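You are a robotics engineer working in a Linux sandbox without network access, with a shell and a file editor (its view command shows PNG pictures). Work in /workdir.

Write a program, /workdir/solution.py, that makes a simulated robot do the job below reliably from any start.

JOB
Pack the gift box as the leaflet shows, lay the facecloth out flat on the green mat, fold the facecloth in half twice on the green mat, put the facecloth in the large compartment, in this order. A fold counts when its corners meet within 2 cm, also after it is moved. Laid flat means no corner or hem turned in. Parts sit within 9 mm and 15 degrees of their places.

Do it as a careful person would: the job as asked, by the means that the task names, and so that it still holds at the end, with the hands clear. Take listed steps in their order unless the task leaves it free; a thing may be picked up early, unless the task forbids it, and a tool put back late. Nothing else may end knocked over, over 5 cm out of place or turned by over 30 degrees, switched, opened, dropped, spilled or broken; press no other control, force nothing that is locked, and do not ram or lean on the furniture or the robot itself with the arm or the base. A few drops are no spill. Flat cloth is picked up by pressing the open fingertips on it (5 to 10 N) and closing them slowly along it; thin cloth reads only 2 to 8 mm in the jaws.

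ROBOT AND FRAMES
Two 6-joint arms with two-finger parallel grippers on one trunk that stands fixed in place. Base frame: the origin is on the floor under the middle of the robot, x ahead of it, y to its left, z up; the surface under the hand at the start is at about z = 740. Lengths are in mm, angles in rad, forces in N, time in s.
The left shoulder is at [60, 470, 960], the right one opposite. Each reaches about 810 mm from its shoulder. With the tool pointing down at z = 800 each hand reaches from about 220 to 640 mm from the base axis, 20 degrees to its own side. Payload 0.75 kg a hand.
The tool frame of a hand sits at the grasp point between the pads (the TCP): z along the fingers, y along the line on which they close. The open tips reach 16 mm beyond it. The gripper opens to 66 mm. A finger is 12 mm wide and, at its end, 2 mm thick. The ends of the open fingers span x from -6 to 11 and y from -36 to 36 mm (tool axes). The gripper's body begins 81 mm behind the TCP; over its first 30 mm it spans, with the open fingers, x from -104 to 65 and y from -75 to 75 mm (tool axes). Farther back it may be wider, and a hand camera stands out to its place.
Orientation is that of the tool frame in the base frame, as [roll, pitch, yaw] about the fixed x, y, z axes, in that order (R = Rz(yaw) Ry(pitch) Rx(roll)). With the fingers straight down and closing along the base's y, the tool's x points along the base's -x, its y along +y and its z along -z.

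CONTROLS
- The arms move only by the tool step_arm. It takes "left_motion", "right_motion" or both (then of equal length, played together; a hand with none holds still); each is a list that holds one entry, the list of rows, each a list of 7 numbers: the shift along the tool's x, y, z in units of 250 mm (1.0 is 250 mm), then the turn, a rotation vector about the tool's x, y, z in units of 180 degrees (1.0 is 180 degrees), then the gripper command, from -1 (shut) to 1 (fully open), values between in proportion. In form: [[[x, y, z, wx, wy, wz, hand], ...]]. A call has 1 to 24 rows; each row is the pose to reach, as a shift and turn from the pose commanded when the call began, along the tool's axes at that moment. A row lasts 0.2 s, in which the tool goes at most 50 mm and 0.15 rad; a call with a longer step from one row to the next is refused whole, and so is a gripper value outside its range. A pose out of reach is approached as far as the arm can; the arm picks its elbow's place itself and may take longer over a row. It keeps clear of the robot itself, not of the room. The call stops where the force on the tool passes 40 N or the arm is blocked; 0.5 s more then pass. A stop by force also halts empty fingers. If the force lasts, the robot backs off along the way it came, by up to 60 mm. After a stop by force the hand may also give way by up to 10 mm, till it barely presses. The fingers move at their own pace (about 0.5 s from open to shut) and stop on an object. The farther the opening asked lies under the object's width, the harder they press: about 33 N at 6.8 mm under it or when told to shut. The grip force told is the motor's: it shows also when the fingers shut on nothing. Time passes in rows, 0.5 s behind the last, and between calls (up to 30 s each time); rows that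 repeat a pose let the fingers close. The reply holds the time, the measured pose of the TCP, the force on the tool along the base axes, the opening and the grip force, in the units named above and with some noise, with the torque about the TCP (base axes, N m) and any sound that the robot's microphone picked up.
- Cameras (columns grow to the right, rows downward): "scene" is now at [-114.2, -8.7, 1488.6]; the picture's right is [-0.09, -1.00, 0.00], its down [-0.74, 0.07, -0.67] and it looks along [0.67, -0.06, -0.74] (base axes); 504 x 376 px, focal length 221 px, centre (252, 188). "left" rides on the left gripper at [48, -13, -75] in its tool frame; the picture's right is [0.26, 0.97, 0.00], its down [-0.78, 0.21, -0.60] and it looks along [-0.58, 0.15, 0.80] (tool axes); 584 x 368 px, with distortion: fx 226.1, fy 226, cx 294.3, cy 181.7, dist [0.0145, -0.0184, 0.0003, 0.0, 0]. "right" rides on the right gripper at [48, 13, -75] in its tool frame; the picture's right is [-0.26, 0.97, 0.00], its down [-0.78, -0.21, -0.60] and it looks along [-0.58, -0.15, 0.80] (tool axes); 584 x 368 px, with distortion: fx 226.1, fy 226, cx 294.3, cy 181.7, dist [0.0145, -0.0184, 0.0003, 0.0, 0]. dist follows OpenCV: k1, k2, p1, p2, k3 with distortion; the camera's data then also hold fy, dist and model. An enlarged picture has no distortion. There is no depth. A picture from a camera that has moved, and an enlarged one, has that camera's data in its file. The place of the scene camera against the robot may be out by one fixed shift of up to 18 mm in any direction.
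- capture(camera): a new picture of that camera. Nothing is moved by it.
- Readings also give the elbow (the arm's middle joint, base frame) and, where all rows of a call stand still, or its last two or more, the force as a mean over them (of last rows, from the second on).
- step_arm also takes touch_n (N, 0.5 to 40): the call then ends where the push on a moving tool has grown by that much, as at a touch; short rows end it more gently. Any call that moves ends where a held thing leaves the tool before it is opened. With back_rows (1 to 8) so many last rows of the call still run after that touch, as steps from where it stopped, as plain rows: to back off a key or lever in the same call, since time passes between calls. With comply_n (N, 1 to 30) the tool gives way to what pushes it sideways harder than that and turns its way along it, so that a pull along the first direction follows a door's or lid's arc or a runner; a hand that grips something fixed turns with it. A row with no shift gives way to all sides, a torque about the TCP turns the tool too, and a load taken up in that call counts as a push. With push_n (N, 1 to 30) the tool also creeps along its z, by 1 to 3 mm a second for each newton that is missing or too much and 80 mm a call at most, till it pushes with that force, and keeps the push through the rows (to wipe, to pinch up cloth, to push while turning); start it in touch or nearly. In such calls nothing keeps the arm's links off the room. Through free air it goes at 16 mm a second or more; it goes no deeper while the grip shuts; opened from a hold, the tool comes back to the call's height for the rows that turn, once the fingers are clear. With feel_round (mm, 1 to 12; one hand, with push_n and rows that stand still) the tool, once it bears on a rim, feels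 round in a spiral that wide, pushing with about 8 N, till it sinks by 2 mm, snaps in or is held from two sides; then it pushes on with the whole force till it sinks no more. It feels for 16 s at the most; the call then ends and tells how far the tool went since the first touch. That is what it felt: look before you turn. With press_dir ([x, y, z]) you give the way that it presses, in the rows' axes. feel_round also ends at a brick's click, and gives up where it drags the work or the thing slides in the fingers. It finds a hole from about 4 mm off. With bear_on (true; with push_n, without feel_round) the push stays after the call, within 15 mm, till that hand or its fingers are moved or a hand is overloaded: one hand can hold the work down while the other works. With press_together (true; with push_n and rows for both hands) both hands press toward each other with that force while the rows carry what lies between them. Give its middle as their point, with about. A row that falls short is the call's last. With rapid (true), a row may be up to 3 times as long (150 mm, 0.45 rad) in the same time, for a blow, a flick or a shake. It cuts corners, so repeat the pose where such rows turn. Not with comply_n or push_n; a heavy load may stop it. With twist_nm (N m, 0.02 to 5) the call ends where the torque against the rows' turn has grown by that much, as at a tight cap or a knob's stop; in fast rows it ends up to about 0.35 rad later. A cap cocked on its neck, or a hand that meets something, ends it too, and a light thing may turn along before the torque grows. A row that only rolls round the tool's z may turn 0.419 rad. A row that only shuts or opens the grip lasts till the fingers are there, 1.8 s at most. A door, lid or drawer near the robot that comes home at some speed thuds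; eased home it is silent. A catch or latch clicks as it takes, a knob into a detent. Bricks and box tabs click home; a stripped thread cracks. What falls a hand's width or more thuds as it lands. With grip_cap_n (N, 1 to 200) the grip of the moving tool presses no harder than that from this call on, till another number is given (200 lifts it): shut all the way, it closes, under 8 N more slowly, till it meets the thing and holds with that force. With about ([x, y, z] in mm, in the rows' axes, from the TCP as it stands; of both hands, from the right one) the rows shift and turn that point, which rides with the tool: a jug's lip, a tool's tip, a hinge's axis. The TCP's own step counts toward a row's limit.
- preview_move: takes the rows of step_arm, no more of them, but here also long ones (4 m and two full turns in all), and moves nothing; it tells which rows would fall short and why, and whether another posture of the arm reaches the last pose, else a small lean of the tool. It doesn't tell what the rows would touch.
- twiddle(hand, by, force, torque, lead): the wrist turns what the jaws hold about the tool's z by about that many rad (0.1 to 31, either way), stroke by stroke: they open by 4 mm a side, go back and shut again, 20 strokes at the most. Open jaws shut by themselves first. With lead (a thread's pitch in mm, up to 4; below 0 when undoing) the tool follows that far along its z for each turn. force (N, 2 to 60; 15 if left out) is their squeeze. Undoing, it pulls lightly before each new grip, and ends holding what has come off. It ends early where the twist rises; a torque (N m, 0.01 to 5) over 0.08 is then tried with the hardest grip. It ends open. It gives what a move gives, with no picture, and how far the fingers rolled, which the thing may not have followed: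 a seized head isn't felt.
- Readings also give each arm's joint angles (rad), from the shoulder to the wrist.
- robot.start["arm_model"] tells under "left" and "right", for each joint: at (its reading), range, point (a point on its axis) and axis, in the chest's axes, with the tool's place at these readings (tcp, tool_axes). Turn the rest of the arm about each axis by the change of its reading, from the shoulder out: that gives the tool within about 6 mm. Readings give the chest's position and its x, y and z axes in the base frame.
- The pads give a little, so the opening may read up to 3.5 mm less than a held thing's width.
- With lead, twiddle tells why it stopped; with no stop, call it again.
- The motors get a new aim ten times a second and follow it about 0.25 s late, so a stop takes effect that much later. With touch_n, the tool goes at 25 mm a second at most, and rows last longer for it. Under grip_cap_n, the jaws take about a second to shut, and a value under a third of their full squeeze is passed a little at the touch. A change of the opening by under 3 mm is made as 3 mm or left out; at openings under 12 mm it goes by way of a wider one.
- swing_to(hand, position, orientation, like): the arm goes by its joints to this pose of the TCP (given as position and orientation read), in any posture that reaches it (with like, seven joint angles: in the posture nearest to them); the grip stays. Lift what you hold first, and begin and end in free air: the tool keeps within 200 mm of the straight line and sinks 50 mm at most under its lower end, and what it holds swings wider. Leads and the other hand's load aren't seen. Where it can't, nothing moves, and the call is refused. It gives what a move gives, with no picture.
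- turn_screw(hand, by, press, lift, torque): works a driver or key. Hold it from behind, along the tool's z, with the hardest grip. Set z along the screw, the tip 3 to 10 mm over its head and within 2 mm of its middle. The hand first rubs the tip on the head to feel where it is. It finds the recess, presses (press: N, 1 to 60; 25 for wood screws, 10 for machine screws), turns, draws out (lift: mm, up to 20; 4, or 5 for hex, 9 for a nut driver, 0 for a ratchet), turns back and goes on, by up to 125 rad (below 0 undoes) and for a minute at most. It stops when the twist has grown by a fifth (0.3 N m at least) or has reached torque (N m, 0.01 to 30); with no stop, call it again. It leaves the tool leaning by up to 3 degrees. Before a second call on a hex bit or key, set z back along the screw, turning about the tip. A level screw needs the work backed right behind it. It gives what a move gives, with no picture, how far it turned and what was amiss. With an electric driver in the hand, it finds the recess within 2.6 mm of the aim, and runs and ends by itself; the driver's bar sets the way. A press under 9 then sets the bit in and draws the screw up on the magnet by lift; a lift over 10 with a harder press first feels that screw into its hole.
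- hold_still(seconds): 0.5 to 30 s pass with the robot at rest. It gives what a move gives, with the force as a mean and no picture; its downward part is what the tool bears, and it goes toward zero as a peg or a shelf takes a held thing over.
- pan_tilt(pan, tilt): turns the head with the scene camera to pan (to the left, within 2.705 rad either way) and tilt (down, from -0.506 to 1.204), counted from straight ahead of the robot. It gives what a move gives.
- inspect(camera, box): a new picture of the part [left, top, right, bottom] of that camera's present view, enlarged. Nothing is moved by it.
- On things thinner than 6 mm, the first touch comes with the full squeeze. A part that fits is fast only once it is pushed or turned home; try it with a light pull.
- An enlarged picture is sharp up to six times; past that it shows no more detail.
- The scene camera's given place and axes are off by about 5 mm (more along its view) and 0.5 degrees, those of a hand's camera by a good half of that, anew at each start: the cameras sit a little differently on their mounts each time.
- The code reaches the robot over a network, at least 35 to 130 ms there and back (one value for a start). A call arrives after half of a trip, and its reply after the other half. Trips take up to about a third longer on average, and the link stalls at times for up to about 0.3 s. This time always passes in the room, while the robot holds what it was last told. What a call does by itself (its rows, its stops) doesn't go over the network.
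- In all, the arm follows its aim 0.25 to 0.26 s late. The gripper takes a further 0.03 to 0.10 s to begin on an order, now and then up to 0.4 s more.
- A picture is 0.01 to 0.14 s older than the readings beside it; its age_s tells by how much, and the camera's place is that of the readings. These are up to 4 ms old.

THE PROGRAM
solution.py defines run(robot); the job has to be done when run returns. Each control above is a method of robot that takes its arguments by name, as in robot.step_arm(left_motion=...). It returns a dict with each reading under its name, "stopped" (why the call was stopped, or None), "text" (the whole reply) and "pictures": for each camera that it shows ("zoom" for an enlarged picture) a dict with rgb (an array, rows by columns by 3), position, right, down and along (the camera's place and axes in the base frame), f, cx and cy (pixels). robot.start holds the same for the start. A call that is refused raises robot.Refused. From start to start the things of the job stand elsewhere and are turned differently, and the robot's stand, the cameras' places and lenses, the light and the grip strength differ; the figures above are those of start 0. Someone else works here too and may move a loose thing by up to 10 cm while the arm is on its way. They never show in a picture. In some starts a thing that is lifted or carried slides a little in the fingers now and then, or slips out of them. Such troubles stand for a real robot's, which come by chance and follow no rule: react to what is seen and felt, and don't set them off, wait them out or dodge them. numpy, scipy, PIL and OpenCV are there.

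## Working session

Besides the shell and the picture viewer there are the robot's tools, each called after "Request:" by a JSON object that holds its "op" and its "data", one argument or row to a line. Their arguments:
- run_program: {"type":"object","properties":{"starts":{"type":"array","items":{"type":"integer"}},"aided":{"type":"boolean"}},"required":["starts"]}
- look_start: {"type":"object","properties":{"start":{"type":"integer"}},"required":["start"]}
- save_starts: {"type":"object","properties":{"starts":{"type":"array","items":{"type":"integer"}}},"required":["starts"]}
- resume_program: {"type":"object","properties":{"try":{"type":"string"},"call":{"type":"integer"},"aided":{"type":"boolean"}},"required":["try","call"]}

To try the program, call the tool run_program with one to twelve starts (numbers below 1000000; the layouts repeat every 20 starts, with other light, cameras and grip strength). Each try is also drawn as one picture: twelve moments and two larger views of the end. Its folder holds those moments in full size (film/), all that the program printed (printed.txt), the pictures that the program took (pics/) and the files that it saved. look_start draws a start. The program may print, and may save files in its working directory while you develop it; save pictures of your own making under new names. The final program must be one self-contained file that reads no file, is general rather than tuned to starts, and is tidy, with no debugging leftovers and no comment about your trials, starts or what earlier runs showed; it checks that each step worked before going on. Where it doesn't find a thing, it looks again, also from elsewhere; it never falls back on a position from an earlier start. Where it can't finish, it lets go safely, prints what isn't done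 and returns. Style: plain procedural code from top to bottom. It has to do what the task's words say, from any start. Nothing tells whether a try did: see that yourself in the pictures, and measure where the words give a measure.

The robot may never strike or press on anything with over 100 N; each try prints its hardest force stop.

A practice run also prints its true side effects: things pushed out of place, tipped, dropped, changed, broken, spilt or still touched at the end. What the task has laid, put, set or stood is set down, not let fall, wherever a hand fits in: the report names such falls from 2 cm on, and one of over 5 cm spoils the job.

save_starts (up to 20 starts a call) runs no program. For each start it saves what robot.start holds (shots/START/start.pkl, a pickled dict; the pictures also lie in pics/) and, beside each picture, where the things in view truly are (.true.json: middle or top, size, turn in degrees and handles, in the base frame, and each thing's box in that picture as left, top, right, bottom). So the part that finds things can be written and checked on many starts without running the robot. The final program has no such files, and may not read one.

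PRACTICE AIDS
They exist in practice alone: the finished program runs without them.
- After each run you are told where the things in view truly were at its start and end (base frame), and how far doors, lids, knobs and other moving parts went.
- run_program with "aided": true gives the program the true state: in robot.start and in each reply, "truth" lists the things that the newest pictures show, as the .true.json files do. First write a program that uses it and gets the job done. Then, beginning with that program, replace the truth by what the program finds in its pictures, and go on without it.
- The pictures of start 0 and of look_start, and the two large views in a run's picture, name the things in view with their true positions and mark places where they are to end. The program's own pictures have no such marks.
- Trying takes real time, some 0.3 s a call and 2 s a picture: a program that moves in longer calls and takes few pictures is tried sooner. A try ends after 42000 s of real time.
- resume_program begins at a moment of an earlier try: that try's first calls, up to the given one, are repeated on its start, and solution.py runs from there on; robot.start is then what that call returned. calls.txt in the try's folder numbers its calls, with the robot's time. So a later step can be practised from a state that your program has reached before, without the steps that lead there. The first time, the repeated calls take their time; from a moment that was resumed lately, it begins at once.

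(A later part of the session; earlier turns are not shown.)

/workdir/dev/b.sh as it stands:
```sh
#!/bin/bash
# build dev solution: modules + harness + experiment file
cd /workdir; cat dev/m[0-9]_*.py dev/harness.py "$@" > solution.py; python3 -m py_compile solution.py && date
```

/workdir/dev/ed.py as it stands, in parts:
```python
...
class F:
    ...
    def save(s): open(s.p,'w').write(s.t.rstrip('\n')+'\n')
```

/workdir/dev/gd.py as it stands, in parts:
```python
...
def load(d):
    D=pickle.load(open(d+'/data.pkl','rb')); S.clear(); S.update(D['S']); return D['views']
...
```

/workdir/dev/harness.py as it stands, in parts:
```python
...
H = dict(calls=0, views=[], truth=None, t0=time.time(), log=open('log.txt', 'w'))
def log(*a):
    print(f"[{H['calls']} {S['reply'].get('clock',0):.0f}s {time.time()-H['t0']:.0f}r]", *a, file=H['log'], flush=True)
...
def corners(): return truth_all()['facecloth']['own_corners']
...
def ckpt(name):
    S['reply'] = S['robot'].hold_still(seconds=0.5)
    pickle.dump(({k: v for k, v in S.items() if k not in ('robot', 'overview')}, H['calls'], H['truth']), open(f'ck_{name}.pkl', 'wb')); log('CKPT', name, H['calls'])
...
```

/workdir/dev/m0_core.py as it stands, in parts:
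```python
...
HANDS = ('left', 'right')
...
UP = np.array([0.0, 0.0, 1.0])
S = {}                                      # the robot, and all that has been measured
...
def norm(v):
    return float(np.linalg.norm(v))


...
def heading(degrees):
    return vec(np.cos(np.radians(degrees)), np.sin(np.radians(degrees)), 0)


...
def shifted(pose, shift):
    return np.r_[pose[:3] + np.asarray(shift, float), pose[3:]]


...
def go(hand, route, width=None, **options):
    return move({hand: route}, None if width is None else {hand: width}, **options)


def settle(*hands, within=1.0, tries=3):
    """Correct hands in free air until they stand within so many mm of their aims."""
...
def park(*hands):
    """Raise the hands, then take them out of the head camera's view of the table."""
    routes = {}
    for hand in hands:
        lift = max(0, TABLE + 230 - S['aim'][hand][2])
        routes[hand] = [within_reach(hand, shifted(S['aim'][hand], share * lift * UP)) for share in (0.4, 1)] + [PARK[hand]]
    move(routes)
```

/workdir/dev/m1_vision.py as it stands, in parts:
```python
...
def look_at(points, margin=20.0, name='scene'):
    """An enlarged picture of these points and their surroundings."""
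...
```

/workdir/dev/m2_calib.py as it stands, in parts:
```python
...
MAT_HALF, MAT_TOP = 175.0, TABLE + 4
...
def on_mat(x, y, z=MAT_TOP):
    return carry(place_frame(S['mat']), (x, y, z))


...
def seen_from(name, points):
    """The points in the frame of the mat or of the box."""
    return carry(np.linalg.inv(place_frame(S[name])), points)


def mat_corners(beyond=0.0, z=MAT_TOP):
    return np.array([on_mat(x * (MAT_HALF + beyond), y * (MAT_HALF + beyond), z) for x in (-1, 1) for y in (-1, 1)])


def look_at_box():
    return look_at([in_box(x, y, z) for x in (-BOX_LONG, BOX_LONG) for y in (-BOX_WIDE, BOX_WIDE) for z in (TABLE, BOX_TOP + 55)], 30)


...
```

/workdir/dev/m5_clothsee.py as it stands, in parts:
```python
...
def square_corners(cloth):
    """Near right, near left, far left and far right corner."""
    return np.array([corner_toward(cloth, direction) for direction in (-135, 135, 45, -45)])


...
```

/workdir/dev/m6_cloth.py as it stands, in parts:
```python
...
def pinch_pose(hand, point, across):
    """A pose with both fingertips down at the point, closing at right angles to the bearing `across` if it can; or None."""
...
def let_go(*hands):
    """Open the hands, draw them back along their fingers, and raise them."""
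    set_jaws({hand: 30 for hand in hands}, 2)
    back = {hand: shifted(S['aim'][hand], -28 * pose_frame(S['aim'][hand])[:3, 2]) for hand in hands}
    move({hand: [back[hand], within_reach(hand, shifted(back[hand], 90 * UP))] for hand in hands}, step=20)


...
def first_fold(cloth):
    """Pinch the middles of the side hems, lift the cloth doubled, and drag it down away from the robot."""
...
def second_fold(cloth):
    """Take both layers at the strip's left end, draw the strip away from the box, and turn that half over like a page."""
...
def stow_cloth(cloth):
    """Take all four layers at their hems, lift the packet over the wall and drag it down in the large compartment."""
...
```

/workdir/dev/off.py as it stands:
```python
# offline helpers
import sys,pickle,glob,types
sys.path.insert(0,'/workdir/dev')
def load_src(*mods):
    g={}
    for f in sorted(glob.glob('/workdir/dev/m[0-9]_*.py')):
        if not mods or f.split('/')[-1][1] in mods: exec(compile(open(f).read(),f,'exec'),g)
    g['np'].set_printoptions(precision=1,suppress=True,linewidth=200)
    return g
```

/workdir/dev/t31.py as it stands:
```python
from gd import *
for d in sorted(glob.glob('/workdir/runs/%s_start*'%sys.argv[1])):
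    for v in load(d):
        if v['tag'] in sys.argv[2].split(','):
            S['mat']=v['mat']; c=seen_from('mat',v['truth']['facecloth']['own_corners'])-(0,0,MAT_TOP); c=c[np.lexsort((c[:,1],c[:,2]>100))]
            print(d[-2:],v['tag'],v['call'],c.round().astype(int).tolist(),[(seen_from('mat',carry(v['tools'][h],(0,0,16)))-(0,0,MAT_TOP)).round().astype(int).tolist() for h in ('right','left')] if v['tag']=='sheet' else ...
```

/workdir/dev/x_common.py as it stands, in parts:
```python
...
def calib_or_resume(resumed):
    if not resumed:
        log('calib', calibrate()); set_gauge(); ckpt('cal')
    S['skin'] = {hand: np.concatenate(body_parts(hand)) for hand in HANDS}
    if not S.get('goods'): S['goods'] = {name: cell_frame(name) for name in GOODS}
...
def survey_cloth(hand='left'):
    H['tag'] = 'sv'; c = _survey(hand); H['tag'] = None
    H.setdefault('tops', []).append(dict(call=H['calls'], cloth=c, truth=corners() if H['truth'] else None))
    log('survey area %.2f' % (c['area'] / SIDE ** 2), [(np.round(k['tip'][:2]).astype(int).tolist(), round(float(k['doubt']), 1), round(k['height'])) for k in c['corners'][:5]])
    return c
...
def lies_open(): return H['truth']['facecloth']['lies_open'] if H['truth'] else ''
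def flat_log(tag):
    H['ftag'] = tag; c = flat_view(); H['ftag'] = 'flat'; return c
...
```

Request:
{"op": "run_program", "data": {
  "starts": [9,4,12,18],
  "aided": true
}}

```text
start 9: the program ran to its end; ended at 421 s after 278 calls; force stops 0; side effects: none; picture: runs/036_start9/film.png
truly, at the start (base frame, mm): gift box middle [401.0, -175.0, 760.0], turned -90.0 degrees; squid can middle [501.0, -353.0, 790.0], turned -120.0 degrees; meat loaf can middle [272.0, -325.0, 790.0], turned -175.0 degrees; bean can middle [386.0, -380.0, 790.0], turned -20.0 degrees; soap pack middle [437.0, -535.0, 784.0], turned 8.0 degrees; candle pack middle [353.0, -514.0, 795.0], turned -172.0 degrees; coffee pack middle [530.0, -443.0, 791.0], turned -88.0 degrees; biscuit pack middle [262.0, -558.0, 759.0], turned -95.0 degrees; facecloth middle [463.0, 122.0, 767.0], its own corners [[446.0, 191.0, 763.0], [494.0, 133.0, 746.0], [527.0, 173.0, 762.0], [343.0, 57.0, 753.0]], 22% lying open; green mat top [390.0, 136.0, 744.0], turned -91.0 degrees; large compartment top [334.0, -175.0, 743.0], turned -90.0 degrees; gift goods board middle [401.0, -395.0, 743.0], turned -90.0 degrees; green mat middle [390.0, 136.0, 742.0], turned -91.0 degrees; gift leaflet middle [729.0, -71.0, 873.0], turned -100.0 degrees
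truly, at the end (base frame, mm): gift box middle [401.0, -175.0, 760.0], turned -90.0 degrees; squid can middle [501.0, -353.0, 790.0], turned -120.0 degrees; meat loaf can middle [272.0, -325.0, 790.0], turned -175.0 degrees; bean can middle [386.0, -380.0, 790.0], turned -20.0 degrees; soap pack middle [437.0, -535.0, 784.0], turned 8.0 degrees; candle pack middle [353.0, -514.0, 795.0], turned -172.0 degrees; coffee pack middle [530.0, -443.0, 791.0], turned -88.0 degrees; biscuit pack middle [262.0, -558.0, 759.0], turned -95.0 degrees; facecloth middle [309.0, 185.0, 751.0], its own corners [[438.0, 185.0, 747.0], [222.0, 1.0, 755.0], [415.0, 146.0, 748.0], [291.0, 389.0, 765.0]], 51% lying open; green mat top [390.0, 136.0, 744.0], turned -91.0 degrees; large compartment top [334.0, -175.0, 743.0], turned -90.0 degrees; gift goods board middle [401.0, -395.0, 743.0], turned -90.0 degrees
[]
RuntimeError: time limit

start 4: the program ran to its end; ended at 409 s after 256 calls; force stops 0; side effects: face towel is still touched; picture: runs/036_start4/film.png
truly, at the start (base frame, mm): gift box middle [451.0, -125.0, 760.0], turned -90.0 degrees; squid can middle [551.0, -303.0, 790.0], turned -120.0 degrees; meat loaf can middle [321.0, -382.0, 790.0], turned -97.0 degrees; bean can middle [451.0, -361.0, 790.0], turned -103.0 degrees; soap pack middle [364.0, -472.0, 784.0], turned -138.0 degrees; candle pack middle [472.0, -485.0, 795.0], turned -116.0 degrees; coffee pack middle [580.0, -393.0, 791.0], turned -88.0 degrees; biscuit pack middle [333.0, -298.0, 796.0], turned 78.0 degrees; facecloth middle [492.0, 129.0, 766.0], its own corners [[448.0, 185.0, 763.0], [521.0, 147.0, 746.0], [512.0, 199.0, 748.0], [418.0, 12.0, 748.0]],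 23% lying open; green mat top [436.0, 188.0, 744.0], turned -90.0 degrees; large compartment top [384.0, -125.0, 743.0], turned -90.0 degrees; gift goods board middle [451.0, -345.0, 743.0], turned -90.0 degrees; green mat middle [436.0, 188.0, 742.0], turned -90.0 degrees
truly, at the end (base frame, mm): gift box middle [451.0, -125.0, 760.0], turned -90.0 degrees; squid can middle [551.0, -303.0, 790.0], turned -120.0 degrees; meat loaf can middle [321.0, -382.0, 790.0], turned -97.0 degrees; bean can middle [451.0, -361.0, 790.0], turned -103.0 degrees; soap pack middle [364.0, -472.0, 784.0], turned -138.0 degrees; candle pack middle [472.0, -485.0, 795.0], turned -116.0 degrees; coffee pack middle [580.0, -393.0, 791.0], turned -88.0 degrees; biscuit pack middle [333.0, -298.0, 796.0], turned 78.0 degrees; facecloth middle [421.0, 199.0, 749.0], its own corners [[555.0, 348.0, 747.0], [346.0, 322.0, 755.0], [322.0, 43.0, 776.0], [552.0, 60.0, 747.0]], 83% lying open; green mat top [436.0, 188.0, 744.0], turned -90.0 degrees; large compartment top [384.0, -125.0, 743.0], turned -90.0 degrees; green mat middle [436.0, 188.0, 742.0], turned -90.0 degrees; gift goods board middle [451.0, -345.0, 743.0], turned -90.0 degrees; gift leaflet middle [764.0, -23.0, 873.0], turned -86.0 degrees
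[0.99]
RuntimeError: time limit

start 12: the program ran to its end; ended at 446 s after 281 calls; force stops 0; side effects: face towel is still touched; picture: runs/036_start12/film.png
truly, at the start (base frame, mm): gift box middle [468.0, -123.0, 760.0], turned -91.0 degrees; squid can middle [551.0, -303.0, 790.0], turned -120.0 degrees; meat loaf can middle [323.0, -312.0, 790.0], turned -44.0 degrees; bean can middle [474.0, -302.0, 790.0], turned 177.0 degrees; soap pack middle [307.0, -480.0, 784.0], turned 123.0 degrees; candle pack middle [322.0, -393.0, 801.0], turned -94.0 degrees; coffee pack middle [580.0, -393.0, 791.0], turned -88.0 degrees; biscuit pack middle [422.0, -499.0, 759.0], turned 72.0 degrees; facecloth middle [488.0, 134.0, 767.0], its own corners [[472.0, 202.0, 769.0], [519.0, 145.0, 746.0], [536.0, 192.0, 775.0], [376.0, 63.0, 747.0]], 24% lying open; green mat top [450.0, 197.0, 744.0], turned -89.0 degrees; large compartment top [401.0, -122.0, 743.0], turned -91.0 degrees; gift goods board middle [451.0, -345.0, 743.0], turned -90.0 degrees; green mat middle [450.0, 197.0, 742.0], turned -89.0 degrees
truly, at the end (base frame, mm): gift box middle [468.0, -123.0, 760.0], turned -91.0 degrees; squid can middle [551.0, -303.0, 790.0], turned -120.0 degrees; meat loaf can middle [323.0, -312.0, 790.0], turned -44.0 degrees; bean can middle [474.0, -302.0, 790.0], turned 177.0 degrees; soap pack middle [307.0, -480.0, 784.0], turned 123.0 degrees; candle pack middle [322.0, -393.0, 801.0], turned -94.0 degrees; coffee pack middle [580.0, -393.0, 791.0], turned -88.0 degrees; biscuit pack middle [422.0, -499.0, 759.0], turned 72.0 degrees; facecloth middle [403.0, 182.0, 750.0], its own corners [[538.0, 38.0, 747.0], [322.0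, 54.0, 787.0], [313.0, 324.0, 762.0], [533.0, 326.0, 747.0]], 80% lying open; green mat top [450.0, 196.0, 744.0], turned -89.0 degrees; large compartment top [401.0, -122.0, 743.0], turned -91.0 degrees; green mat middle [450.0, 196.0, 742.0], turned -89.0 degrees; gift goods board middle [451.0, -345.0, 743.0], turned -90.0 degrees; gift leaflet middle [757.0, -39.0, 873.0], turned -88.0 degrees
[]
RuntimeError: time limit

start 18: the program ran to its end; ended at 513 s after 315 calls; force stops 0; side effects: face towel is still touched; picture: runs/036_start18/film.png
truly, at the start (base frame, mm): gift box middle [445.0, -123.0, 760.0], turned -89.0 degrees; squid can middle [551.0, -303.0, 790.0], turned -120.0 degrees; meat loaf can middle [373.0, -469.0, 784.0], turned -175.0 degrees; bean can middle [466.0, -482.0, 784.0], turned -127.0 degrees; soap pack middle [349.0, -306.0, 790.0], turned 148.0 degrees; candle pack middle [469.0, -288.0, 801.0], turned -165.0 degrees; coffee pack middle [580.0, -393.0, 791.0], turned -88.0 degrees; biscuit pack middle [370.0, -383.0, 796.0], turned -104.0 degrees; facecloth middle [448.0, 152.0, 767.0], its own corners [[435.0, 224.0, 773.0], [479.0, 172.0, 746.0], [498.0, 213.0, 771.0], [345.0, 48.0, 749.0]], 24% lying open; green mat top [446.0, 197.0, 744.0], turned -87.0 degrees; large compartment top [377.0, -125.0, 743.0], turned -89.0 degrees; gift goods board middle [451.0, -345.0, 743.0], turned -90.0 degrees; green mat middle [446.0, 197.0, 742.0], turned -87.0 degrees
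truly, at the end (base frame, mm): gift box middle [445.0, -123.0, 760.0], turned -89.0 degrees; squid can middle [551.0, -303.0, 790.0], turned -120.0 degrees; meat loaf can middle [373.0, -469.0, 784.0], turned -175.0 degrees; bean can middle [466.0, -482.0, 784.0], turned -127.0 degrees; soap pack middle [349.0, -306.0, 790.0], turned 148.0 degrees; candle pack middle [469.0, -288.0, 801.0], turned -165.0 degrees; coffee pack middle [580.0, -393.0, 791.0], turned -88.0 degrees; biscuit pack middle [370.0, -383.0, 796.0], turned -104.0 degrees; facecloth middle [421.0, 200.0, 750.0], its own corners [[295.0, 308.0, 783.0], [325.0, 26.0, 754.0], [572.0, 99.0, 747.0], [534.0, 366.0, 751.0]], 92% lying open; green mat top [446.0, 197.0, 744.0], turned -87.0 degrees; large compartment top [377.0, -125.0, 743.0], turned -89.0 degrees; green mat middle [446.0, 197.0, 742.0], turned -87.0 degrees; gift goods board middle [451.0, -345.0, 743.0], turned -90.0 degrees
[]
RuntimeError: time limit
```

```bash
cd /workdir; for s in 9 4 12 18; do echo == $s; grep -E "LAY|held area|flat area|ACCEPT|STOP|CLOSE| -> False|Error" runs/036_start$s/log.txt | cut -c1-150; done; python3 dev/sheet.py 036 'held|flat' 200 10
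```

```text
== 9
[95 157s 325r] STOP step_arm stopped in row 3 (left hand): the held thing left the tool; the commanded pose is now the measured one
[111 183s 418r] held area 0.743 hems [218.6 264.2 258.7 235.2] bulge 36 mid [-21.2  22.3] flat False open 0.83
[111 183s 418r] LAY 0 [270. 258.] short [ 8.7 34.2]
[117 196s 465r] held area 0.754 hems [223.8 263.4 256.7 243.6] bulge 28 mid [-3.7 27.5] flat False open 0.84
[117 196s 465r] LAY 1 [262.6 229. ] short [-0.5 10.2]
[122 205s 483r] flat area 0.949 hems [265.2 288.8 288.3 265.5] bulge 13 mid [-18.7   7.6] flat False open 0.94
[193 280s 650r] take_lowest_corner -> False {'left': (4.4, 16.5, [213, 362, 258, 21])}
[200 300s 684r] flat area 0.422 hems [261.2 131.8 191.6 124.6] bulge 49 mid [-32.5   8.4] flat False open 0.38
[256 381s 878r] STOP step_arm stopped in row 3 (left hand): the held thing left the tool; the commanded pose is now the measured one
[270 400s 924r] pinch -> False {'right': (2.6, 16.9, [259, 30, 218, 375])}
[278 421s 972r] flat area 0.515 hems [409.5  11.4 274.7 252.3] bulge 40 mid [-76.9  44.2] flat False open 0.51
    cloth = flatten_cloth(); log('ACCEPT', lies_open()); ckpt('fine%d' % k); out.append(lies_open())
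    if S['reply']['clock'] > H.get('limit', 1e9): raise RuntimeError('time limit')
RuntimeError: time limit
== 4
[99 162s 353r] held area 0.682 hems [254.8 184.8 279.5 253.3] bulge 39 mid [-39.3  32.8] flat False open 0.78
[99 162s 353r] LAY 0 [270. 258.] short [67.8 15.4]
[104 174s 399r] held area 0.689 hems [236.6 220.  243.5 254.3] bulge 39 mid [13.6 31.8] flat False open 0.84
[104 174s 399r] LAY 1 [212.3 244.9] short [-10.8  -0.2]
[109 184s 420r] flat area 1.009 hems [284.5 275.3 285.  287.2] bulge 14 mid [-12.1   5.5] flat True open 0.99
[109 184s 420r] ACCEPT 0.99
[175 281s 700r] held area 0.455 hems [235.4 247.  311.8  62.4] bulge 21 mid [-62.5  59.2] flat False open 0.43
[175 281s 700r] LAY 0 [270. 258.] short [ 53.3 139.3]
[180 292s 714r] flat area 0.516 hems [278.1 260.9 393.8  17.7] bulge 16 mid [-79.5  49.1] flat False open 0.51
[251 398s 1000r] held area 0.740 hems [258.1 237.1 257.6 248.6] bulge 32 mid [-31.3  41. ] flat False open 0.84
[251 398s 1000r] LAY 0 [270. 258.] short [38.7 24.6]
[256 409s 1035r] held area 0.749 hems [258.6 238.3 255.5 254.8] bulge 33 mid [ 2.5 37.9] flat False open 0.83
    cloth = flatten_cloth(); log('ACCEPT', lies_open()); ckpt('fine%d' % k); out.append(lies_open())
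    if S['reply']['clock'] > H.get('limit', 1e9): raise RuntimeError('time limit')
RuntimeError: time limit
== 12
[137 208s 485r] held area 0.749 hems [236.1 279.8 196.1 282.6] bulge 53 mid [-3.1 18.2] flat False open 0.79
[137 208s 485r] LAY 0 [270. 258.] short [-11.2 -20.4]
[143 221s 536r] held area 0.718 hems [254.3 289.2 201.1 282.2] bulge 114 mid [-17.8  16.7] flat False open 0.78
[143 221s 536r] LAY 1 [279.5 275.4] short [-4.8 -1.4]
[148 232s 548r] flat area 0.885 hems [282.6 298.4 201.4 288.6] bulge 36 mid [-31.4  -0.3] flat False open 0.87
[212 328s 790r] held area 0.458 hems [242.8 250.  230.  120.3] bulge 35 mid [-64.   46.6] flat False open 0.45
[212 328s 790r] LAY 0 [270. 258.] short [ 19.9 144.9]
[217 339s 808r] flat area 0.513 hems [265.8 280.6 357.   43.9] bulge 11 mid [-75.3  37.2] flat False open 0.49
[281 446s 1099r] held area 0.647 hems [244.6 246.9 216.1 249.6] bulge 32 mid [-33.8  24. ] flat False open 0.8
    cloth = flatten_cloth(); log('ACCEPT', lies_open()); ckpt('fine%d' % k); out.append(lies_open())
    if S['reply']['clock'] > H.get('limit', 1e9): raise RuntimeError('time limit')
RuntimeError: time limit
== 18
[87 153s 289r] STOP step_arm stopped in row 2 (left hand): the held thing left the tool; the commanded pose is now the measured one
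[101 176s 377r] held area 0.737 hems [226.  270.2 240.  255.5] bulge 43 mid [-16.7  25.1] flat False open 0.87
[101 176s 377r] LAY 0 [270. 258.] short [ 6.4 19.4]
[107 188s 427r] held area 0.788 hems [230.6 271.4 263.5 257. ] bulge 31 mid [-4.1 24.6] flat False open 0.87
[107 188s 427r] LAY 1 [264.6 241.5] short [-1.4  0.9]
[112 199s 443r] flat area 0.963 hems [268.3 285.7 288.1 268.9] bulge 11 mid [-14.2   9.9] flat False open 0.96
[125 220s 493r] STOP step_arm stopped in row 3 (left hand): the held thing left the tool; the commanded pose is now the measured one
[183 311s 746r] STOP step_arm stopped in row 3 (left hand): the held thing left the tool; the commanded pose is now the measured one
[199 336s 823r] held area 0.718 hems [232.  253.7 244.  255.1] bulge 36 mid [-21.7  26.3] flat False open 0.84
[199 336s 823r] LAY 0 [270. 258.] short [19.4 27.2]
[204 348s 855r] held area 0.748 hems [232.7 252.5 244.7 250.9] bulge 28 mid [-1.7 25.1] flat False open 0.86
[204 348s 855r] LAY 1 [253.5 234.9] short [-0.1  5.3]
[209 358s 868r] flat area 0.988 hems [267.1 275.6 286.2 289.2] bulge 10 mid [-18.2   9.4] flat False open 0.98
[220 372s 887r] STOP step_arm stopped in row 2 (left hand): the held thing left the tool; the commanded pose is now the measured one
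[223 380s 912r] STOP step_arm stopped in row 3 (left hand): the held thing left the tool; the commanded pose is now the measured one
[315 513s 1308r] held area 0.891 hems [257.4 262.3 296.  281.2] bulge 40 mid [-14.2  19.5] flat False open 0.92
    cloth = flatten_cloth(); log('ACCEPT', lies_open()); ckpt('fine%d' % k); out.append(lies_open())
    if S['reply']['clock'] > H.get('limit', 1e9): raise RuntimeError('time limit')
RuntimeError: time limit
(2000, 596)
```

View /workdir/v/a.png

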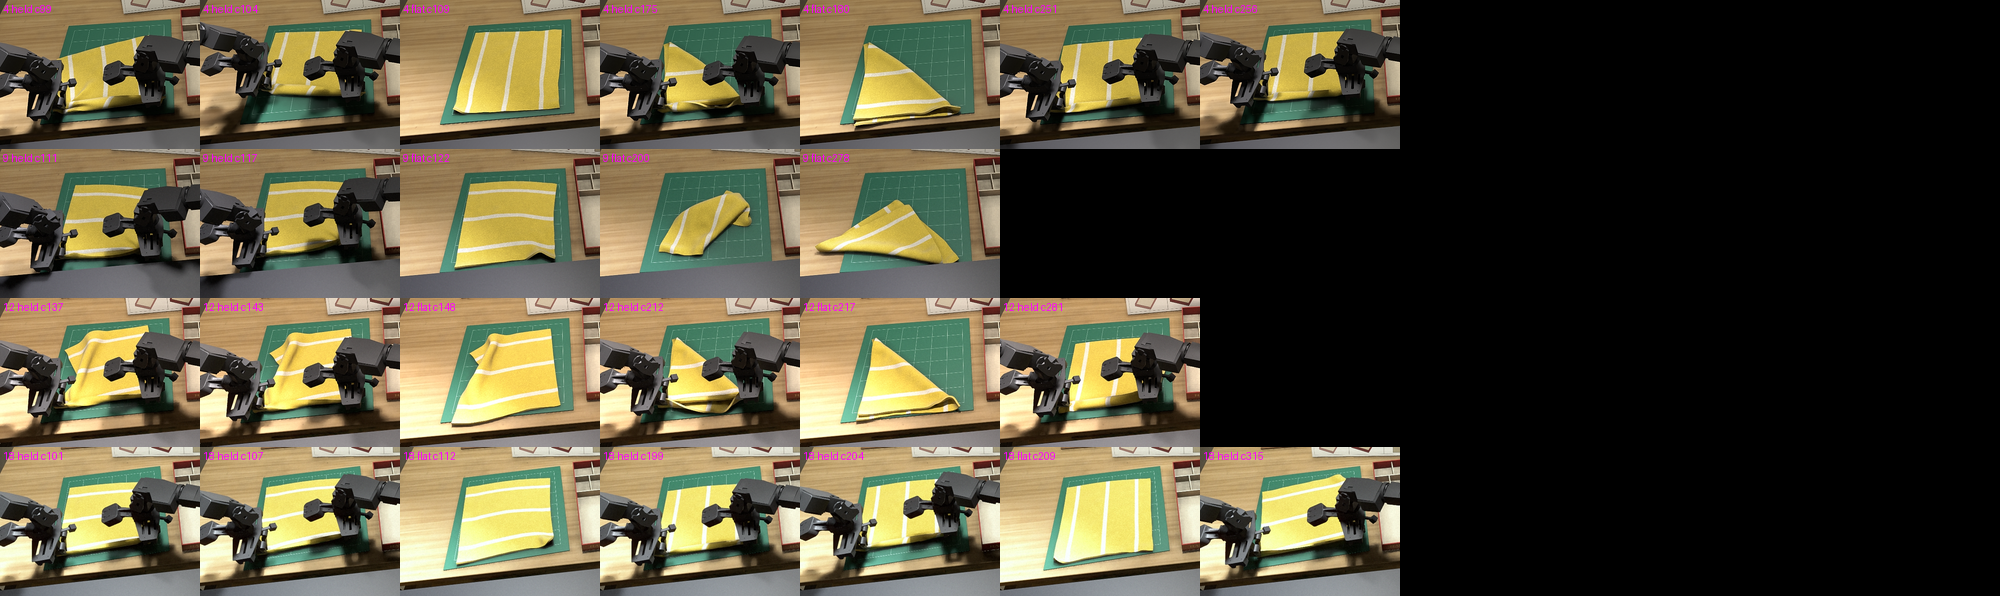

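```bash
cd /workdir; cd dev; python3 t31.py 036 flat,sheet,tent | cut -c1-200; cd ..; grep -h "pinch [369]" runs/036_start4/log.txt runs/036_start12/log.txt | cut -c1-90; python3 dev/sheet.py 036 'tent|flat' 330 6 4,12,18
```

```text
12 tent 112 [[107, 24, 67], [76, 66, 68], [33, -163, 223], [103, 248, 223]] 0.2
12 sheet 134 [[153, -104, 26], [157, 149, 58], [145, -137, 286], [149, 128, 299]] [[137, -132, 293], [137, 116, 302]]
12 sheet 140 [[160, -121, 43], [128, 152, 66], [146, -137, 303], [149, 131, 306]] [[138, -131, 310], [139, 118, 310]]
12 flat 148 [[-159, -140, 4], [125, -111, 3], [46, 140, 3], [-185, 141, 8]] 0.87
12 tent 188 [[73, 22, 80], [85, 24, 92], [20, -168, 274], [119, 235, 210]] 0.19
12 sheet 209 [[130, 139, 50], [107, -149, 323], [139, 117, 300], [134, 124, 330]] [[135, -125, 295], [137, 113, 302]]
12 flat 217 [[-173, -140, 25], [-165, 126, 17], [-177, 130, 10], [97, 139, 13]] 0.49
12 tent 257 [[69, 8, 72], [64, 34, 75], [24, -188, 241], [107, 236, 236]] 0.17
12 sheet 278 [[181, -142, 62], [117, 127, 40], [126, -152, 295], [138, 122, 306]] [[137, -118, 293], [138, 105, 300]]
18 tent 74 [[96, -13, 49], [32, -174, 208], [105, 35, 113], [138, 221, 163]] 0.17
18 sheet 98 [[95, -136, 49], [138, 144, 36], [143, -137, 281], [147, 131, 298]] [[134, -127, 298], [138, 118, 302]]
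18 sheet 104 [[123, -130, 30], [173, 151, 33], [138, -135, 264], [149, 131, 291]] [[136, -128, 282], [140, 117, 297]]
18 flat 112 [[113, -135, 3], [-147, -130, 34], [-167, 137, 12], [118, 153, 4]] 0.96
18 tent 167 [[73, 6, 71], [78, 38, 69], [25, -185, 225], [121, 220, 206]] 0.2
18 sheet 196 [[172, -134, 62], [173, 146, 51], [138, -147, 289], [151, 123, 287]] [[136, -129, 297], [140, 119, 301]]
18 sheet 202 [[176, -122, 38], [144, 159, 34], [137, -146, 265], [150, 126, 272]] [[135, -128, 273], [138, 121, 286]]
18 flat 209 [[111, -136, 7], [-173, -127, 7], [-153, 139, 24], [118, 151, 3]] 0.98
18 tent 289 [[100, 14, 86], [66, 34, 50], [33, -183, 215], [128, 213, 204]] 0.18
18 sheet 312 [[135, -106, 35], [171, 158, 56], [150, -156, 286], [139, 114, 327]] [[134, -140, 296], [140, 133, 302]]
t4 tent 74 [[62, 27, 87], [-13, 59, 87], [32, -178, 215], [118, 234, 216]] 0.22
t4 sheet 96 [[132, -85, 18], [107, 185, 88], [148, -144, 273], [137, 117, 285]] [[133, -127, 286], [139, 115, 300]]
t4 sheet 102 [[163, -137, 12], [155, 143, 26], [147, -143, 264], [137, 114, 230]] [[134, -126, 280], [139, 113, 244]]
t4 flat 109 [[124, -143, 3], [-159, -136, 5], [-143, 142, 20], [134, 143, 3]] 0.99
t4 tent 151 [[82, 16, 80], [72, 27, 68], [23, -180, 249], [109, 241, 217]] 0.17
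t4 sheet 172 [[135, 171, 59], [120, -153, 301], [142, 127, 303], [145, 129, 293]] [[136, -124, 287], [139, 114, 303]]
t4 flat 180 [[-167, -139, 21], [-188, 131, 14], [-173, 136, 16], [85, 169, 6]] 0.51
t4 tent 227 [[74, 39, 61], [59, 50, 87], [26, -180, 238], [108, 245, 216]] 0.19
t4 sheet 248 [[140, -115, 59], [171, 164, 75], [130, -152, 294], [151, 135, 294]] [[134, -126, 293], [139, 119, 306]]
t4 sheet 254 [[155, -125, 36], [163, 158, 39], [131, -152, 272], [151, 134, 260]] [[135, -127, 270], [141, 119, 272]]
t9 tent 80 [[80, 31, 71], [39, 42, 92], [27, -169, 260], [96, 260, 236]] 0.2
t9 sheet 108 [[129, -145, 67], [165, 128, 41], [125, -147, 311], [139, 135, 303]] [[140, -122, 287], [139, 114, 302]]
t9 sheet 114 [[131, -126, 32], [166, 155, 35], [123, -145, 279], [140, 135, 296]] [[137, -120, 252], [139, 114, 294]]
t9 flat 122 [[100, -141, 3], [-167, -130, 23], [-170, 134, 9], [119, 146, 3]] 0.94
t9 flat 200 [[35, -86, 3], [-40, 46, 4], [-35, 66, 3], [-121, 135, 3]] 0.38
t9 tent 240 [[62, 12, 96], [68, 51, 58], [24, -172, 234], [83, 221, 214]] 0.16
t9 flat 278 [[-164, -140, 11], [25, 11, 4], [47, 50, 3], [-106, 250, 21]] 0.51
[51 83s 71r] pinch 3 [(4.3, 20.6, 8.1, 6.0)]
[88 145s 282r] pinch 3 [(7.1, 18.9, 12.5, 5.7)]
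[122 200s 449r] pinch 3 [(4.2, 21.1, 6.9, 5.9)]
[165 264s 643r] pinch 3 [(12.0, 20.6, 17.4, 6.4)]
[192 310s 739r] pinch 3 [(4.2, 21.0, 12.4, 5.4)]
[241 382s 946r] pinch 3 [(4.6, 20.8, 9.1, 5.7)]
[50 83s 76r] pinch 3 [(5.5, 18.7, 10.1, 3.9)]
[127 192s 419r] pinch 3 [(4.3, 18.1, 15.6, 4.8)]
[160 246s 567r] pinch 3 [(6.4, 23.9, 14.8, 3.9)]
[202 311s 738r] pinch 3 [(6.7, 21.0, 18.3, 5.3)]
[228 361s 840r] pinch 3 [(2.9, 17.7, 13.5, 3.0)]
[271 429s 1044r] pinch 3 [(4.3, 17.1, 17.2, 5.7)]
(1980, 738)
```

View /workdir/v/a.png

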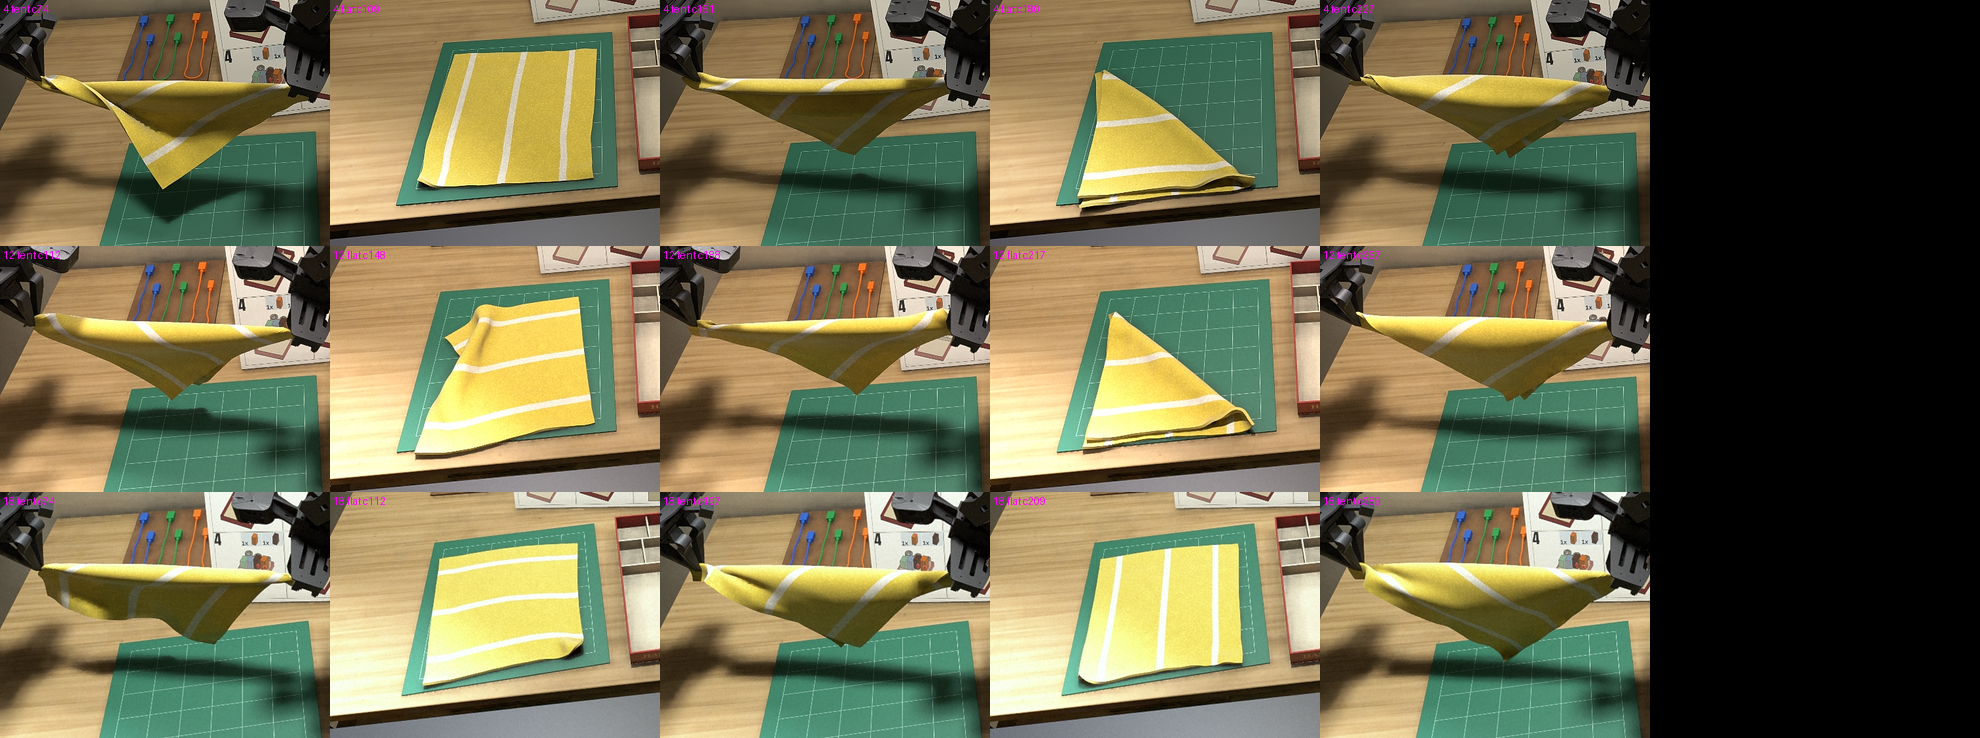

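```bash
cd /workdir/dev; cat > t32.py <<'EOF'
from gd import *
d=glob.glob('/workdir/runs/%s'%sys.argv[1])[0]; lo,hi=int(sys.argv[2]),int(sys.argv[3])
for v in load(d):
    if lo<=v['call']<=hi:
        S['mat']=v['mat']; c=seen_from('mat',v['truth']['facecloth']['own_corners'])-(0,0,MAT_TOP)
        print(v['tag'],v['call'],v['view']['name'],c.round().astype(int).tolist(),v['truth']['facecloth']['lies_open'])
EOF
python3 t32.py 036_start4 104 135;  python3 t32.py 036_start18 204 235; cd ..; python3 - <<'EOF'
import pickle,os
from PIL import Image
os.system('rm -f v/a.png')
ims=[]
for d,lo,hi in (('036_start4',109,119),('036_start18',112,122),('036_start18',209,219),('036_start9',122,132)):
    D=pickle.load(open(f'runs/{d}/data.pkl','rb'))
    vs=[v for v in D['views'] if lo<v['call']<=hi and v['view']['name']=='left']
    i=Image.fromarray(vs[-1]['view']['rgb']); s=480/i.width; ims.append(i.resize((480,int(i.height*s))))
W=Image.new('RGB',(1920,max(i.height for i in ims)))
for k,i in enumerate(ims): W.paste(i,(480*k,0))
W.save('v/a.png')
EOF
```

```text
held 104 scene [[124, -143, 3], [-118, -153, 11], [-81, 119, 4], [134, 143, 4]] 0.84
flat 109 scene [[124, -143, 3], [-159, -136, 5], [-143, 142, 20], [134, 143, 3]] 0.99
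sv 111 scene [[124, -143, 3], [-159, -136, 5], [-143, 142, 20], [134, 143, 3]] 0.99
sv 113 left [[124, -143, 3], [-159, -136, 5], [-143, 142, 20], [134, 143, 3]] 0.99
sv 115 left [[124, -143, 3], [-159, -136, 5], [-143, 142, 20], [134, 143, 3]] 0.99
sv 117 left [[124, -143, 3], [-159, -136, 5], [-143, 142, 20], [134, 143, 3]] 0.99
None 128 right [[-71, -52, 505], [-27, -35, 296], [-148, -64, 157], [-44, -34, 267]] 0.13
None 130 right [[-71, -52, 505], [-24, -39, 296], [-147, -64, 157], [-40, -38, 267]] 0.13
None 132 right [[-71, -52, 505], [-25, -39, 296], [-149, -67, 157], [-41, -37, 266]] 0.13
None 135 right [[-11, -76, 491], [34, -61, 284], [-90, -91, 144], [17, -60, 254]] 0.13
held 204 scene [[110, -137, 7], [-109, -145, 22], [-111, 126, 8], [118, 151, 3]] 0.86
flat 209 scene [[111, -136, 7], [-173, -127, 7], [-153, 139, 24], [118, 151, 3]] 0.98
sv 210 scene [[112, -135, 7], [-172, -126, 7], [-152, 140, 24], [119, 152, 3]] 0.98
sv 212 left [[112, -135, 7], [-172, -126, 7], [-152, 140, 24], [119, 152, 3]] 0.98
sv 214 left [[112, -135, 7], [-172, -126, 7], [-152, 140, 24], [119, 152, 3]] 0.98
sv 216 left [[112, -135, 7], [-172, -126, 7], [-152, 140, 24], [119, 152, 3]] 0.98
None 234 right [[-115, 5, 294], [-104, -131, 167], [-142, -9, 310], [-104, -53, 501]] 0.16
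```

View /workdir/v/a.png

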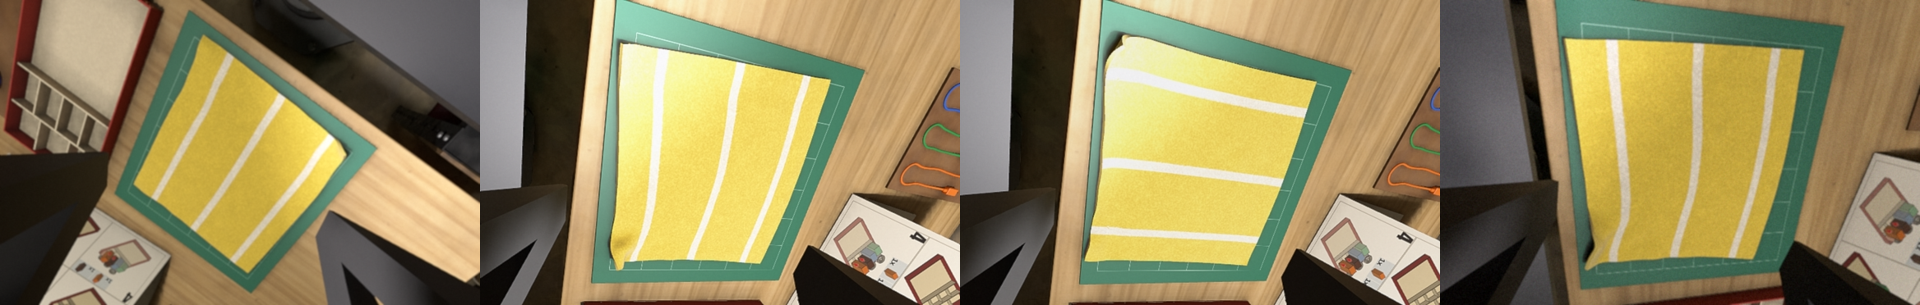

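```bash
cd /workdir/dev; grep CKPT ../runs/036_start4/log.txt; cat > x18.py <<'EOF'
def stack(frame='mat'):
    c = seen_from(frame, corners()) - (0, 0, MAT_TOP); return c[np.lexsort((c[:, 2], c[:, 1] > c[:, 1].mean() + 60))].round().astype(int).tolist()
def spread():
    c = corners(); return '3d %.0f xy %.0f' % tuple(max(norm((a - b)[:k]) for a in c for b in c) for k in (3, 2))
def peek(tag, points=None):
    H['tag'] = tag; look_at(mat_corners() if points is None else points, 30); H['tag'] = None; log('PEEK', tag, stack(), lies_open())
def hem_view(cloth):
    H['tag'] = 'hem'; q = square_corners(cloth); look_at([q[0], q[1], q[0] + (40, 0, 0), q[1] + (40, 0, 0)], 15); H['tag'] = None
def back_end(cloth, resumed):
    if 'fold' not in resumed:
        ok = first_fold(cloth); let_go(*HANDS); park(*HANDS); cloth = flat_log('fold1'); log('STACK1', ok, stack()); hem_view(cloth); ckpt('fold1')
    if 'fold2' not in resumed:
        ok = second_fold(cloth); park('left'); cloth = flat_log('fold2'); log('STACK2', ok, spread(), stack())
        if not ok: return
        survey_cloth(); park('left'); ckpt('fold2')
    ok = stow_cloth(cloth); park('right'); H['tag'] = 'stowed'; look_at_box(); log('STACK3', ok, spread(), stack('box')); print(spread())
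EOF
cat > x19.py <<'EOF'
def experiment(resumed):
    calib_or_resume(resumed); H['watch'] = True
    near = [on_mat(-175, 175), on_mat(-90, 90)]
    peek('pat', near)
    p = pinch_pose('left', on_mat(60, 100), 0)
    go('left', [shifted(p, 130 * UP), shifted(p, 30 * UP)], 0, step=40); go('left', shifted(p, 0 * UP), step=10, rest=15); go('left', shifted(p, 100 * UP)); park('left')
    peek('pat', near)
    p = pinch_pose('left', on_mat(-141, 139), 45)
    go('left', [shifted(p, 130 * UP), shifted(p, 40 * UP)], 0, step=40); settle('left'); go('left', shifted(p, 1 * UP - 7 * heading(S['mat'][2])), step=8, rest=2); go('left', shifted(p, 100 * UP)); park('left')
    peek('pat', near)
    back_end(flat_log('before'), 'fine')
EOF
cd ..; dev/b.sh dev/x_common.py dev/x18.py dev/x19.py
```

```text
[39 68s 51r] CKPT cal 39
[110 186s 421r] CKPT fine0 110
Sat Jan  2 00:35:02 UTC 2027
```

Request:
{"op": "resume_program", "data": {
  "try": "036_start4",
  "call": 110,
  "aided": true
}}

```text
start 4: the program ran to its end; ended at 328 s after 87 calls; force stops 0; side effects: none; picture: runs/037_start4/film.png
truly, at the start (base frame, mm): gift box middle [451.0, -125.0, 760.0], turned -90.0 degrees; squid can middle [551.0, -303.0, 790.0], turned -120.0 degrees; meat loaf can middle [321.0, -382.0, 790.0], turned -97.0 degrees; bean can middle [451.0, -361.0, 790.0], turned -103.0 degrees; soap pack middle [364.0, -472.0, 784.0], turned -138.0 degrees; candle pack middle [472.0, -485.0, 795.0], turned -116.0 degrees; coffee pack middle [580.0, -393.0, 791.0], turned -88.0 degrees; biscuit pack middle [333.0, -298.0, 796.0], turned 78.0 degrees; facecloth middle [492.0, 129.0, 766.0], its own corners [[448.0, 185.0, 763.0], [521.0, 147.0, 746.0], [512.0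, 199.0, 748.0], [418.0, 12.0, 748.0]], 23% lying open; green mat top [436.0, 188.0, 744.0], turned -90.0 degrees; large compartment top [384.0, -125.0, 743.0], turned -90.0 degrees; gift goods board middle [451.0, -345.0, 743.0], turned -90.0 degrees; green mat middle [436.0, 188.0, 742.0], turned -90.0 degrees
truly, at the end (base frame, mm): gift box middle [451.0, -125.0, 760.0], turned -90.0 degrees; squid can middle [551.0, -303.0, 790.0], turned -120.0 degrees; meat loaf can middle [321.0, -382.0, 790.0], turned -97.0 degrees; bean can middle [451.0, -361.0, 790.0], turned -103.0 degrees; soap pack middle [364.0, -472.0, 784.0], turned -138.0 degrees; candle pack middle [472.0, -485.0, 795.0], turned -116.0 degrees; coffee pack middle [580.0, -393.0, 791.0], turned -88.0 degrees; biscuit pack middle [333.0, -298.0, 796.0], turned 78.0 degrees; facecloth middle [369.0, -97.0, 760.0], its own corners [[279.0, -49.0, 801.0], [305.0, -179.0, 746.0], [310.0, -187.0, 753.0], [308.0, -167.0, 758.0]], 32% lying open; green mat top [436.0, 188.0, 744.0], turned -90.0 degrees; large compartment top [384.0, -125.0, 743.0], turned -90.0 degrees
3d 149 xy 141
```

```bash
cd /workdir; grep -vE "^\[[^]]*\] (mat|cloth )" runs/037_start4/log.txt | cut -c1-190; python3 dev/sheet.py 037 'pat|fold1|fold2|hem|edge|turn|pulled|carry|stowed|sheet' 280 7
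```

```text
[110 186s 384r] resumed /workdir/runs/036_start4/ck_fine0.pkl
[111 186s 385r] PEEK pat [[124, -143, 3], [-159, -136, 5], [134, 143, 3], [-143, 142, 20]] 0.99
[116 198s 403r] PEEK pat [[124, -143, 3], [-159, -136, 5], [134, 142, 4], [-144, 142, 20]] 0.99
[124 210s 418r] PEEK pat [[124, -143, 3], [-159, -136, 5], [134, 142, 4], [-147, 144, 16]] 0.99
[125 210s 419r] before area 1.010 hems [284.4 279.1 285.1 287.4] bulge 10 mid [-12.4   5.7] flat True open 0.99
[127 216s 423r] CLOSE right 8 [406.   66.3 771.1  87.2   0.9  18. ] pinch
[128 218s 428r] CLOSE right 8 [406.   66.3 758.1  87.2   0.9  18. ] first_fold
[129 221s 444r] CLOSE right 8 [406.   66.3 758.1  87.2   0.9  18. ] pinch
[130 222s 448r] pinch 3 [(4.3, 20.7, 8.6, 6.1), (4.3, 20.8, 15.0, 4.0)]
[130 222s 448r] CLOSE right 8 [406.   66.3 769.1  87.2   0.9  18. ] pinch
[132 224s 457r] pinch -> True {'left': (4.1, 21.2, [296, 297, 124, 127]), 'right': (4.2, 20.4, [130, 123, 291, 297])}
[132 224s 457r] pinched [array([-0.4, -0. , 32.5]), array([ 1.1, -1.8, 28.8])]
[135 230s 478r] stretch 278.0675420822164 264.1374148523175
[137 231s 481r] hands [241.   55.8 889.9] [244.1 317.2 890.3]
[143 245s 518r] fold1 area 0.548 hems [285.  150.  291.3 153. ] bulge 7 mid [-74.7  -3.6] flat False open 0.5
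[143 245s 518r] STACK1 True [[-143, -149, 5], [-148, -148, 11], [-144, 136, 3], [-141, 138, 19]]
[145 246s 519r] CKPT fold1 145
[150 254s 531r] scoop level 1.1660965603031173 lag [1.2 1.8 1.7] [-1.6, 1.1, -2.2] [339.8 304.1 772.4   3.9   3.7 -54.9]
[155 260s 553r] lifted 6.9 18.9 [  2.3 -31.2   8.6]
[158 262s 565r] flat area 0.499 hems [293.4 103.7 284.8 146.5] bulge 21 mid [-76.2  92.7] flat False open 0.49
[164 271s 608r] end [335.5 161.8 773.9  -3.9   0.9  42. ] [ 1.  -0.6  0.8] [278.8 149.5 744. ] [ 1.  -0.1  0. ]
[168 280s 624r] fold2 area 0.293 hems [152.4 144.3 128.6 158.8] bulge 10 mid [-77.   28.2] flat False open 0.27
[168 280s 624r] STACK2 True 3d 22 xy 18 [[-152, -41, 4], [-157, -37, 8], [-147, -52, 19], [-148, -34, 25]]
[175 285s 631r] survey area 0.27 [([423, 285], 6.0, 25), ([280, 292], 7.1, 30), ([282, 137], 7.9, 24), ([416, 142], 10.2, 31)]
[177 290s 634r] CKPT fold2 177
[182 300s 648r] scoop level 1.1202794555362061 lag [ 3.8 -0.   1.9] [-5.2, -7.2, 3.9] [332.6 175.  776.4   1.8  -1.7  55. ]
[187 306s 679r] lifted 7.1 18.2 [ 1.8 39.  13.1]
[191 315s 711r] [364.  -43.  887.1]
[197 328s 750r] STACK3 True 3d 149 xy 141 [[-146, -54, 2], [-141, -62, 9], [-143, -42, 14], [-172, 76, 57]]
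[197 328s 750r] end
(1960, 624)
```

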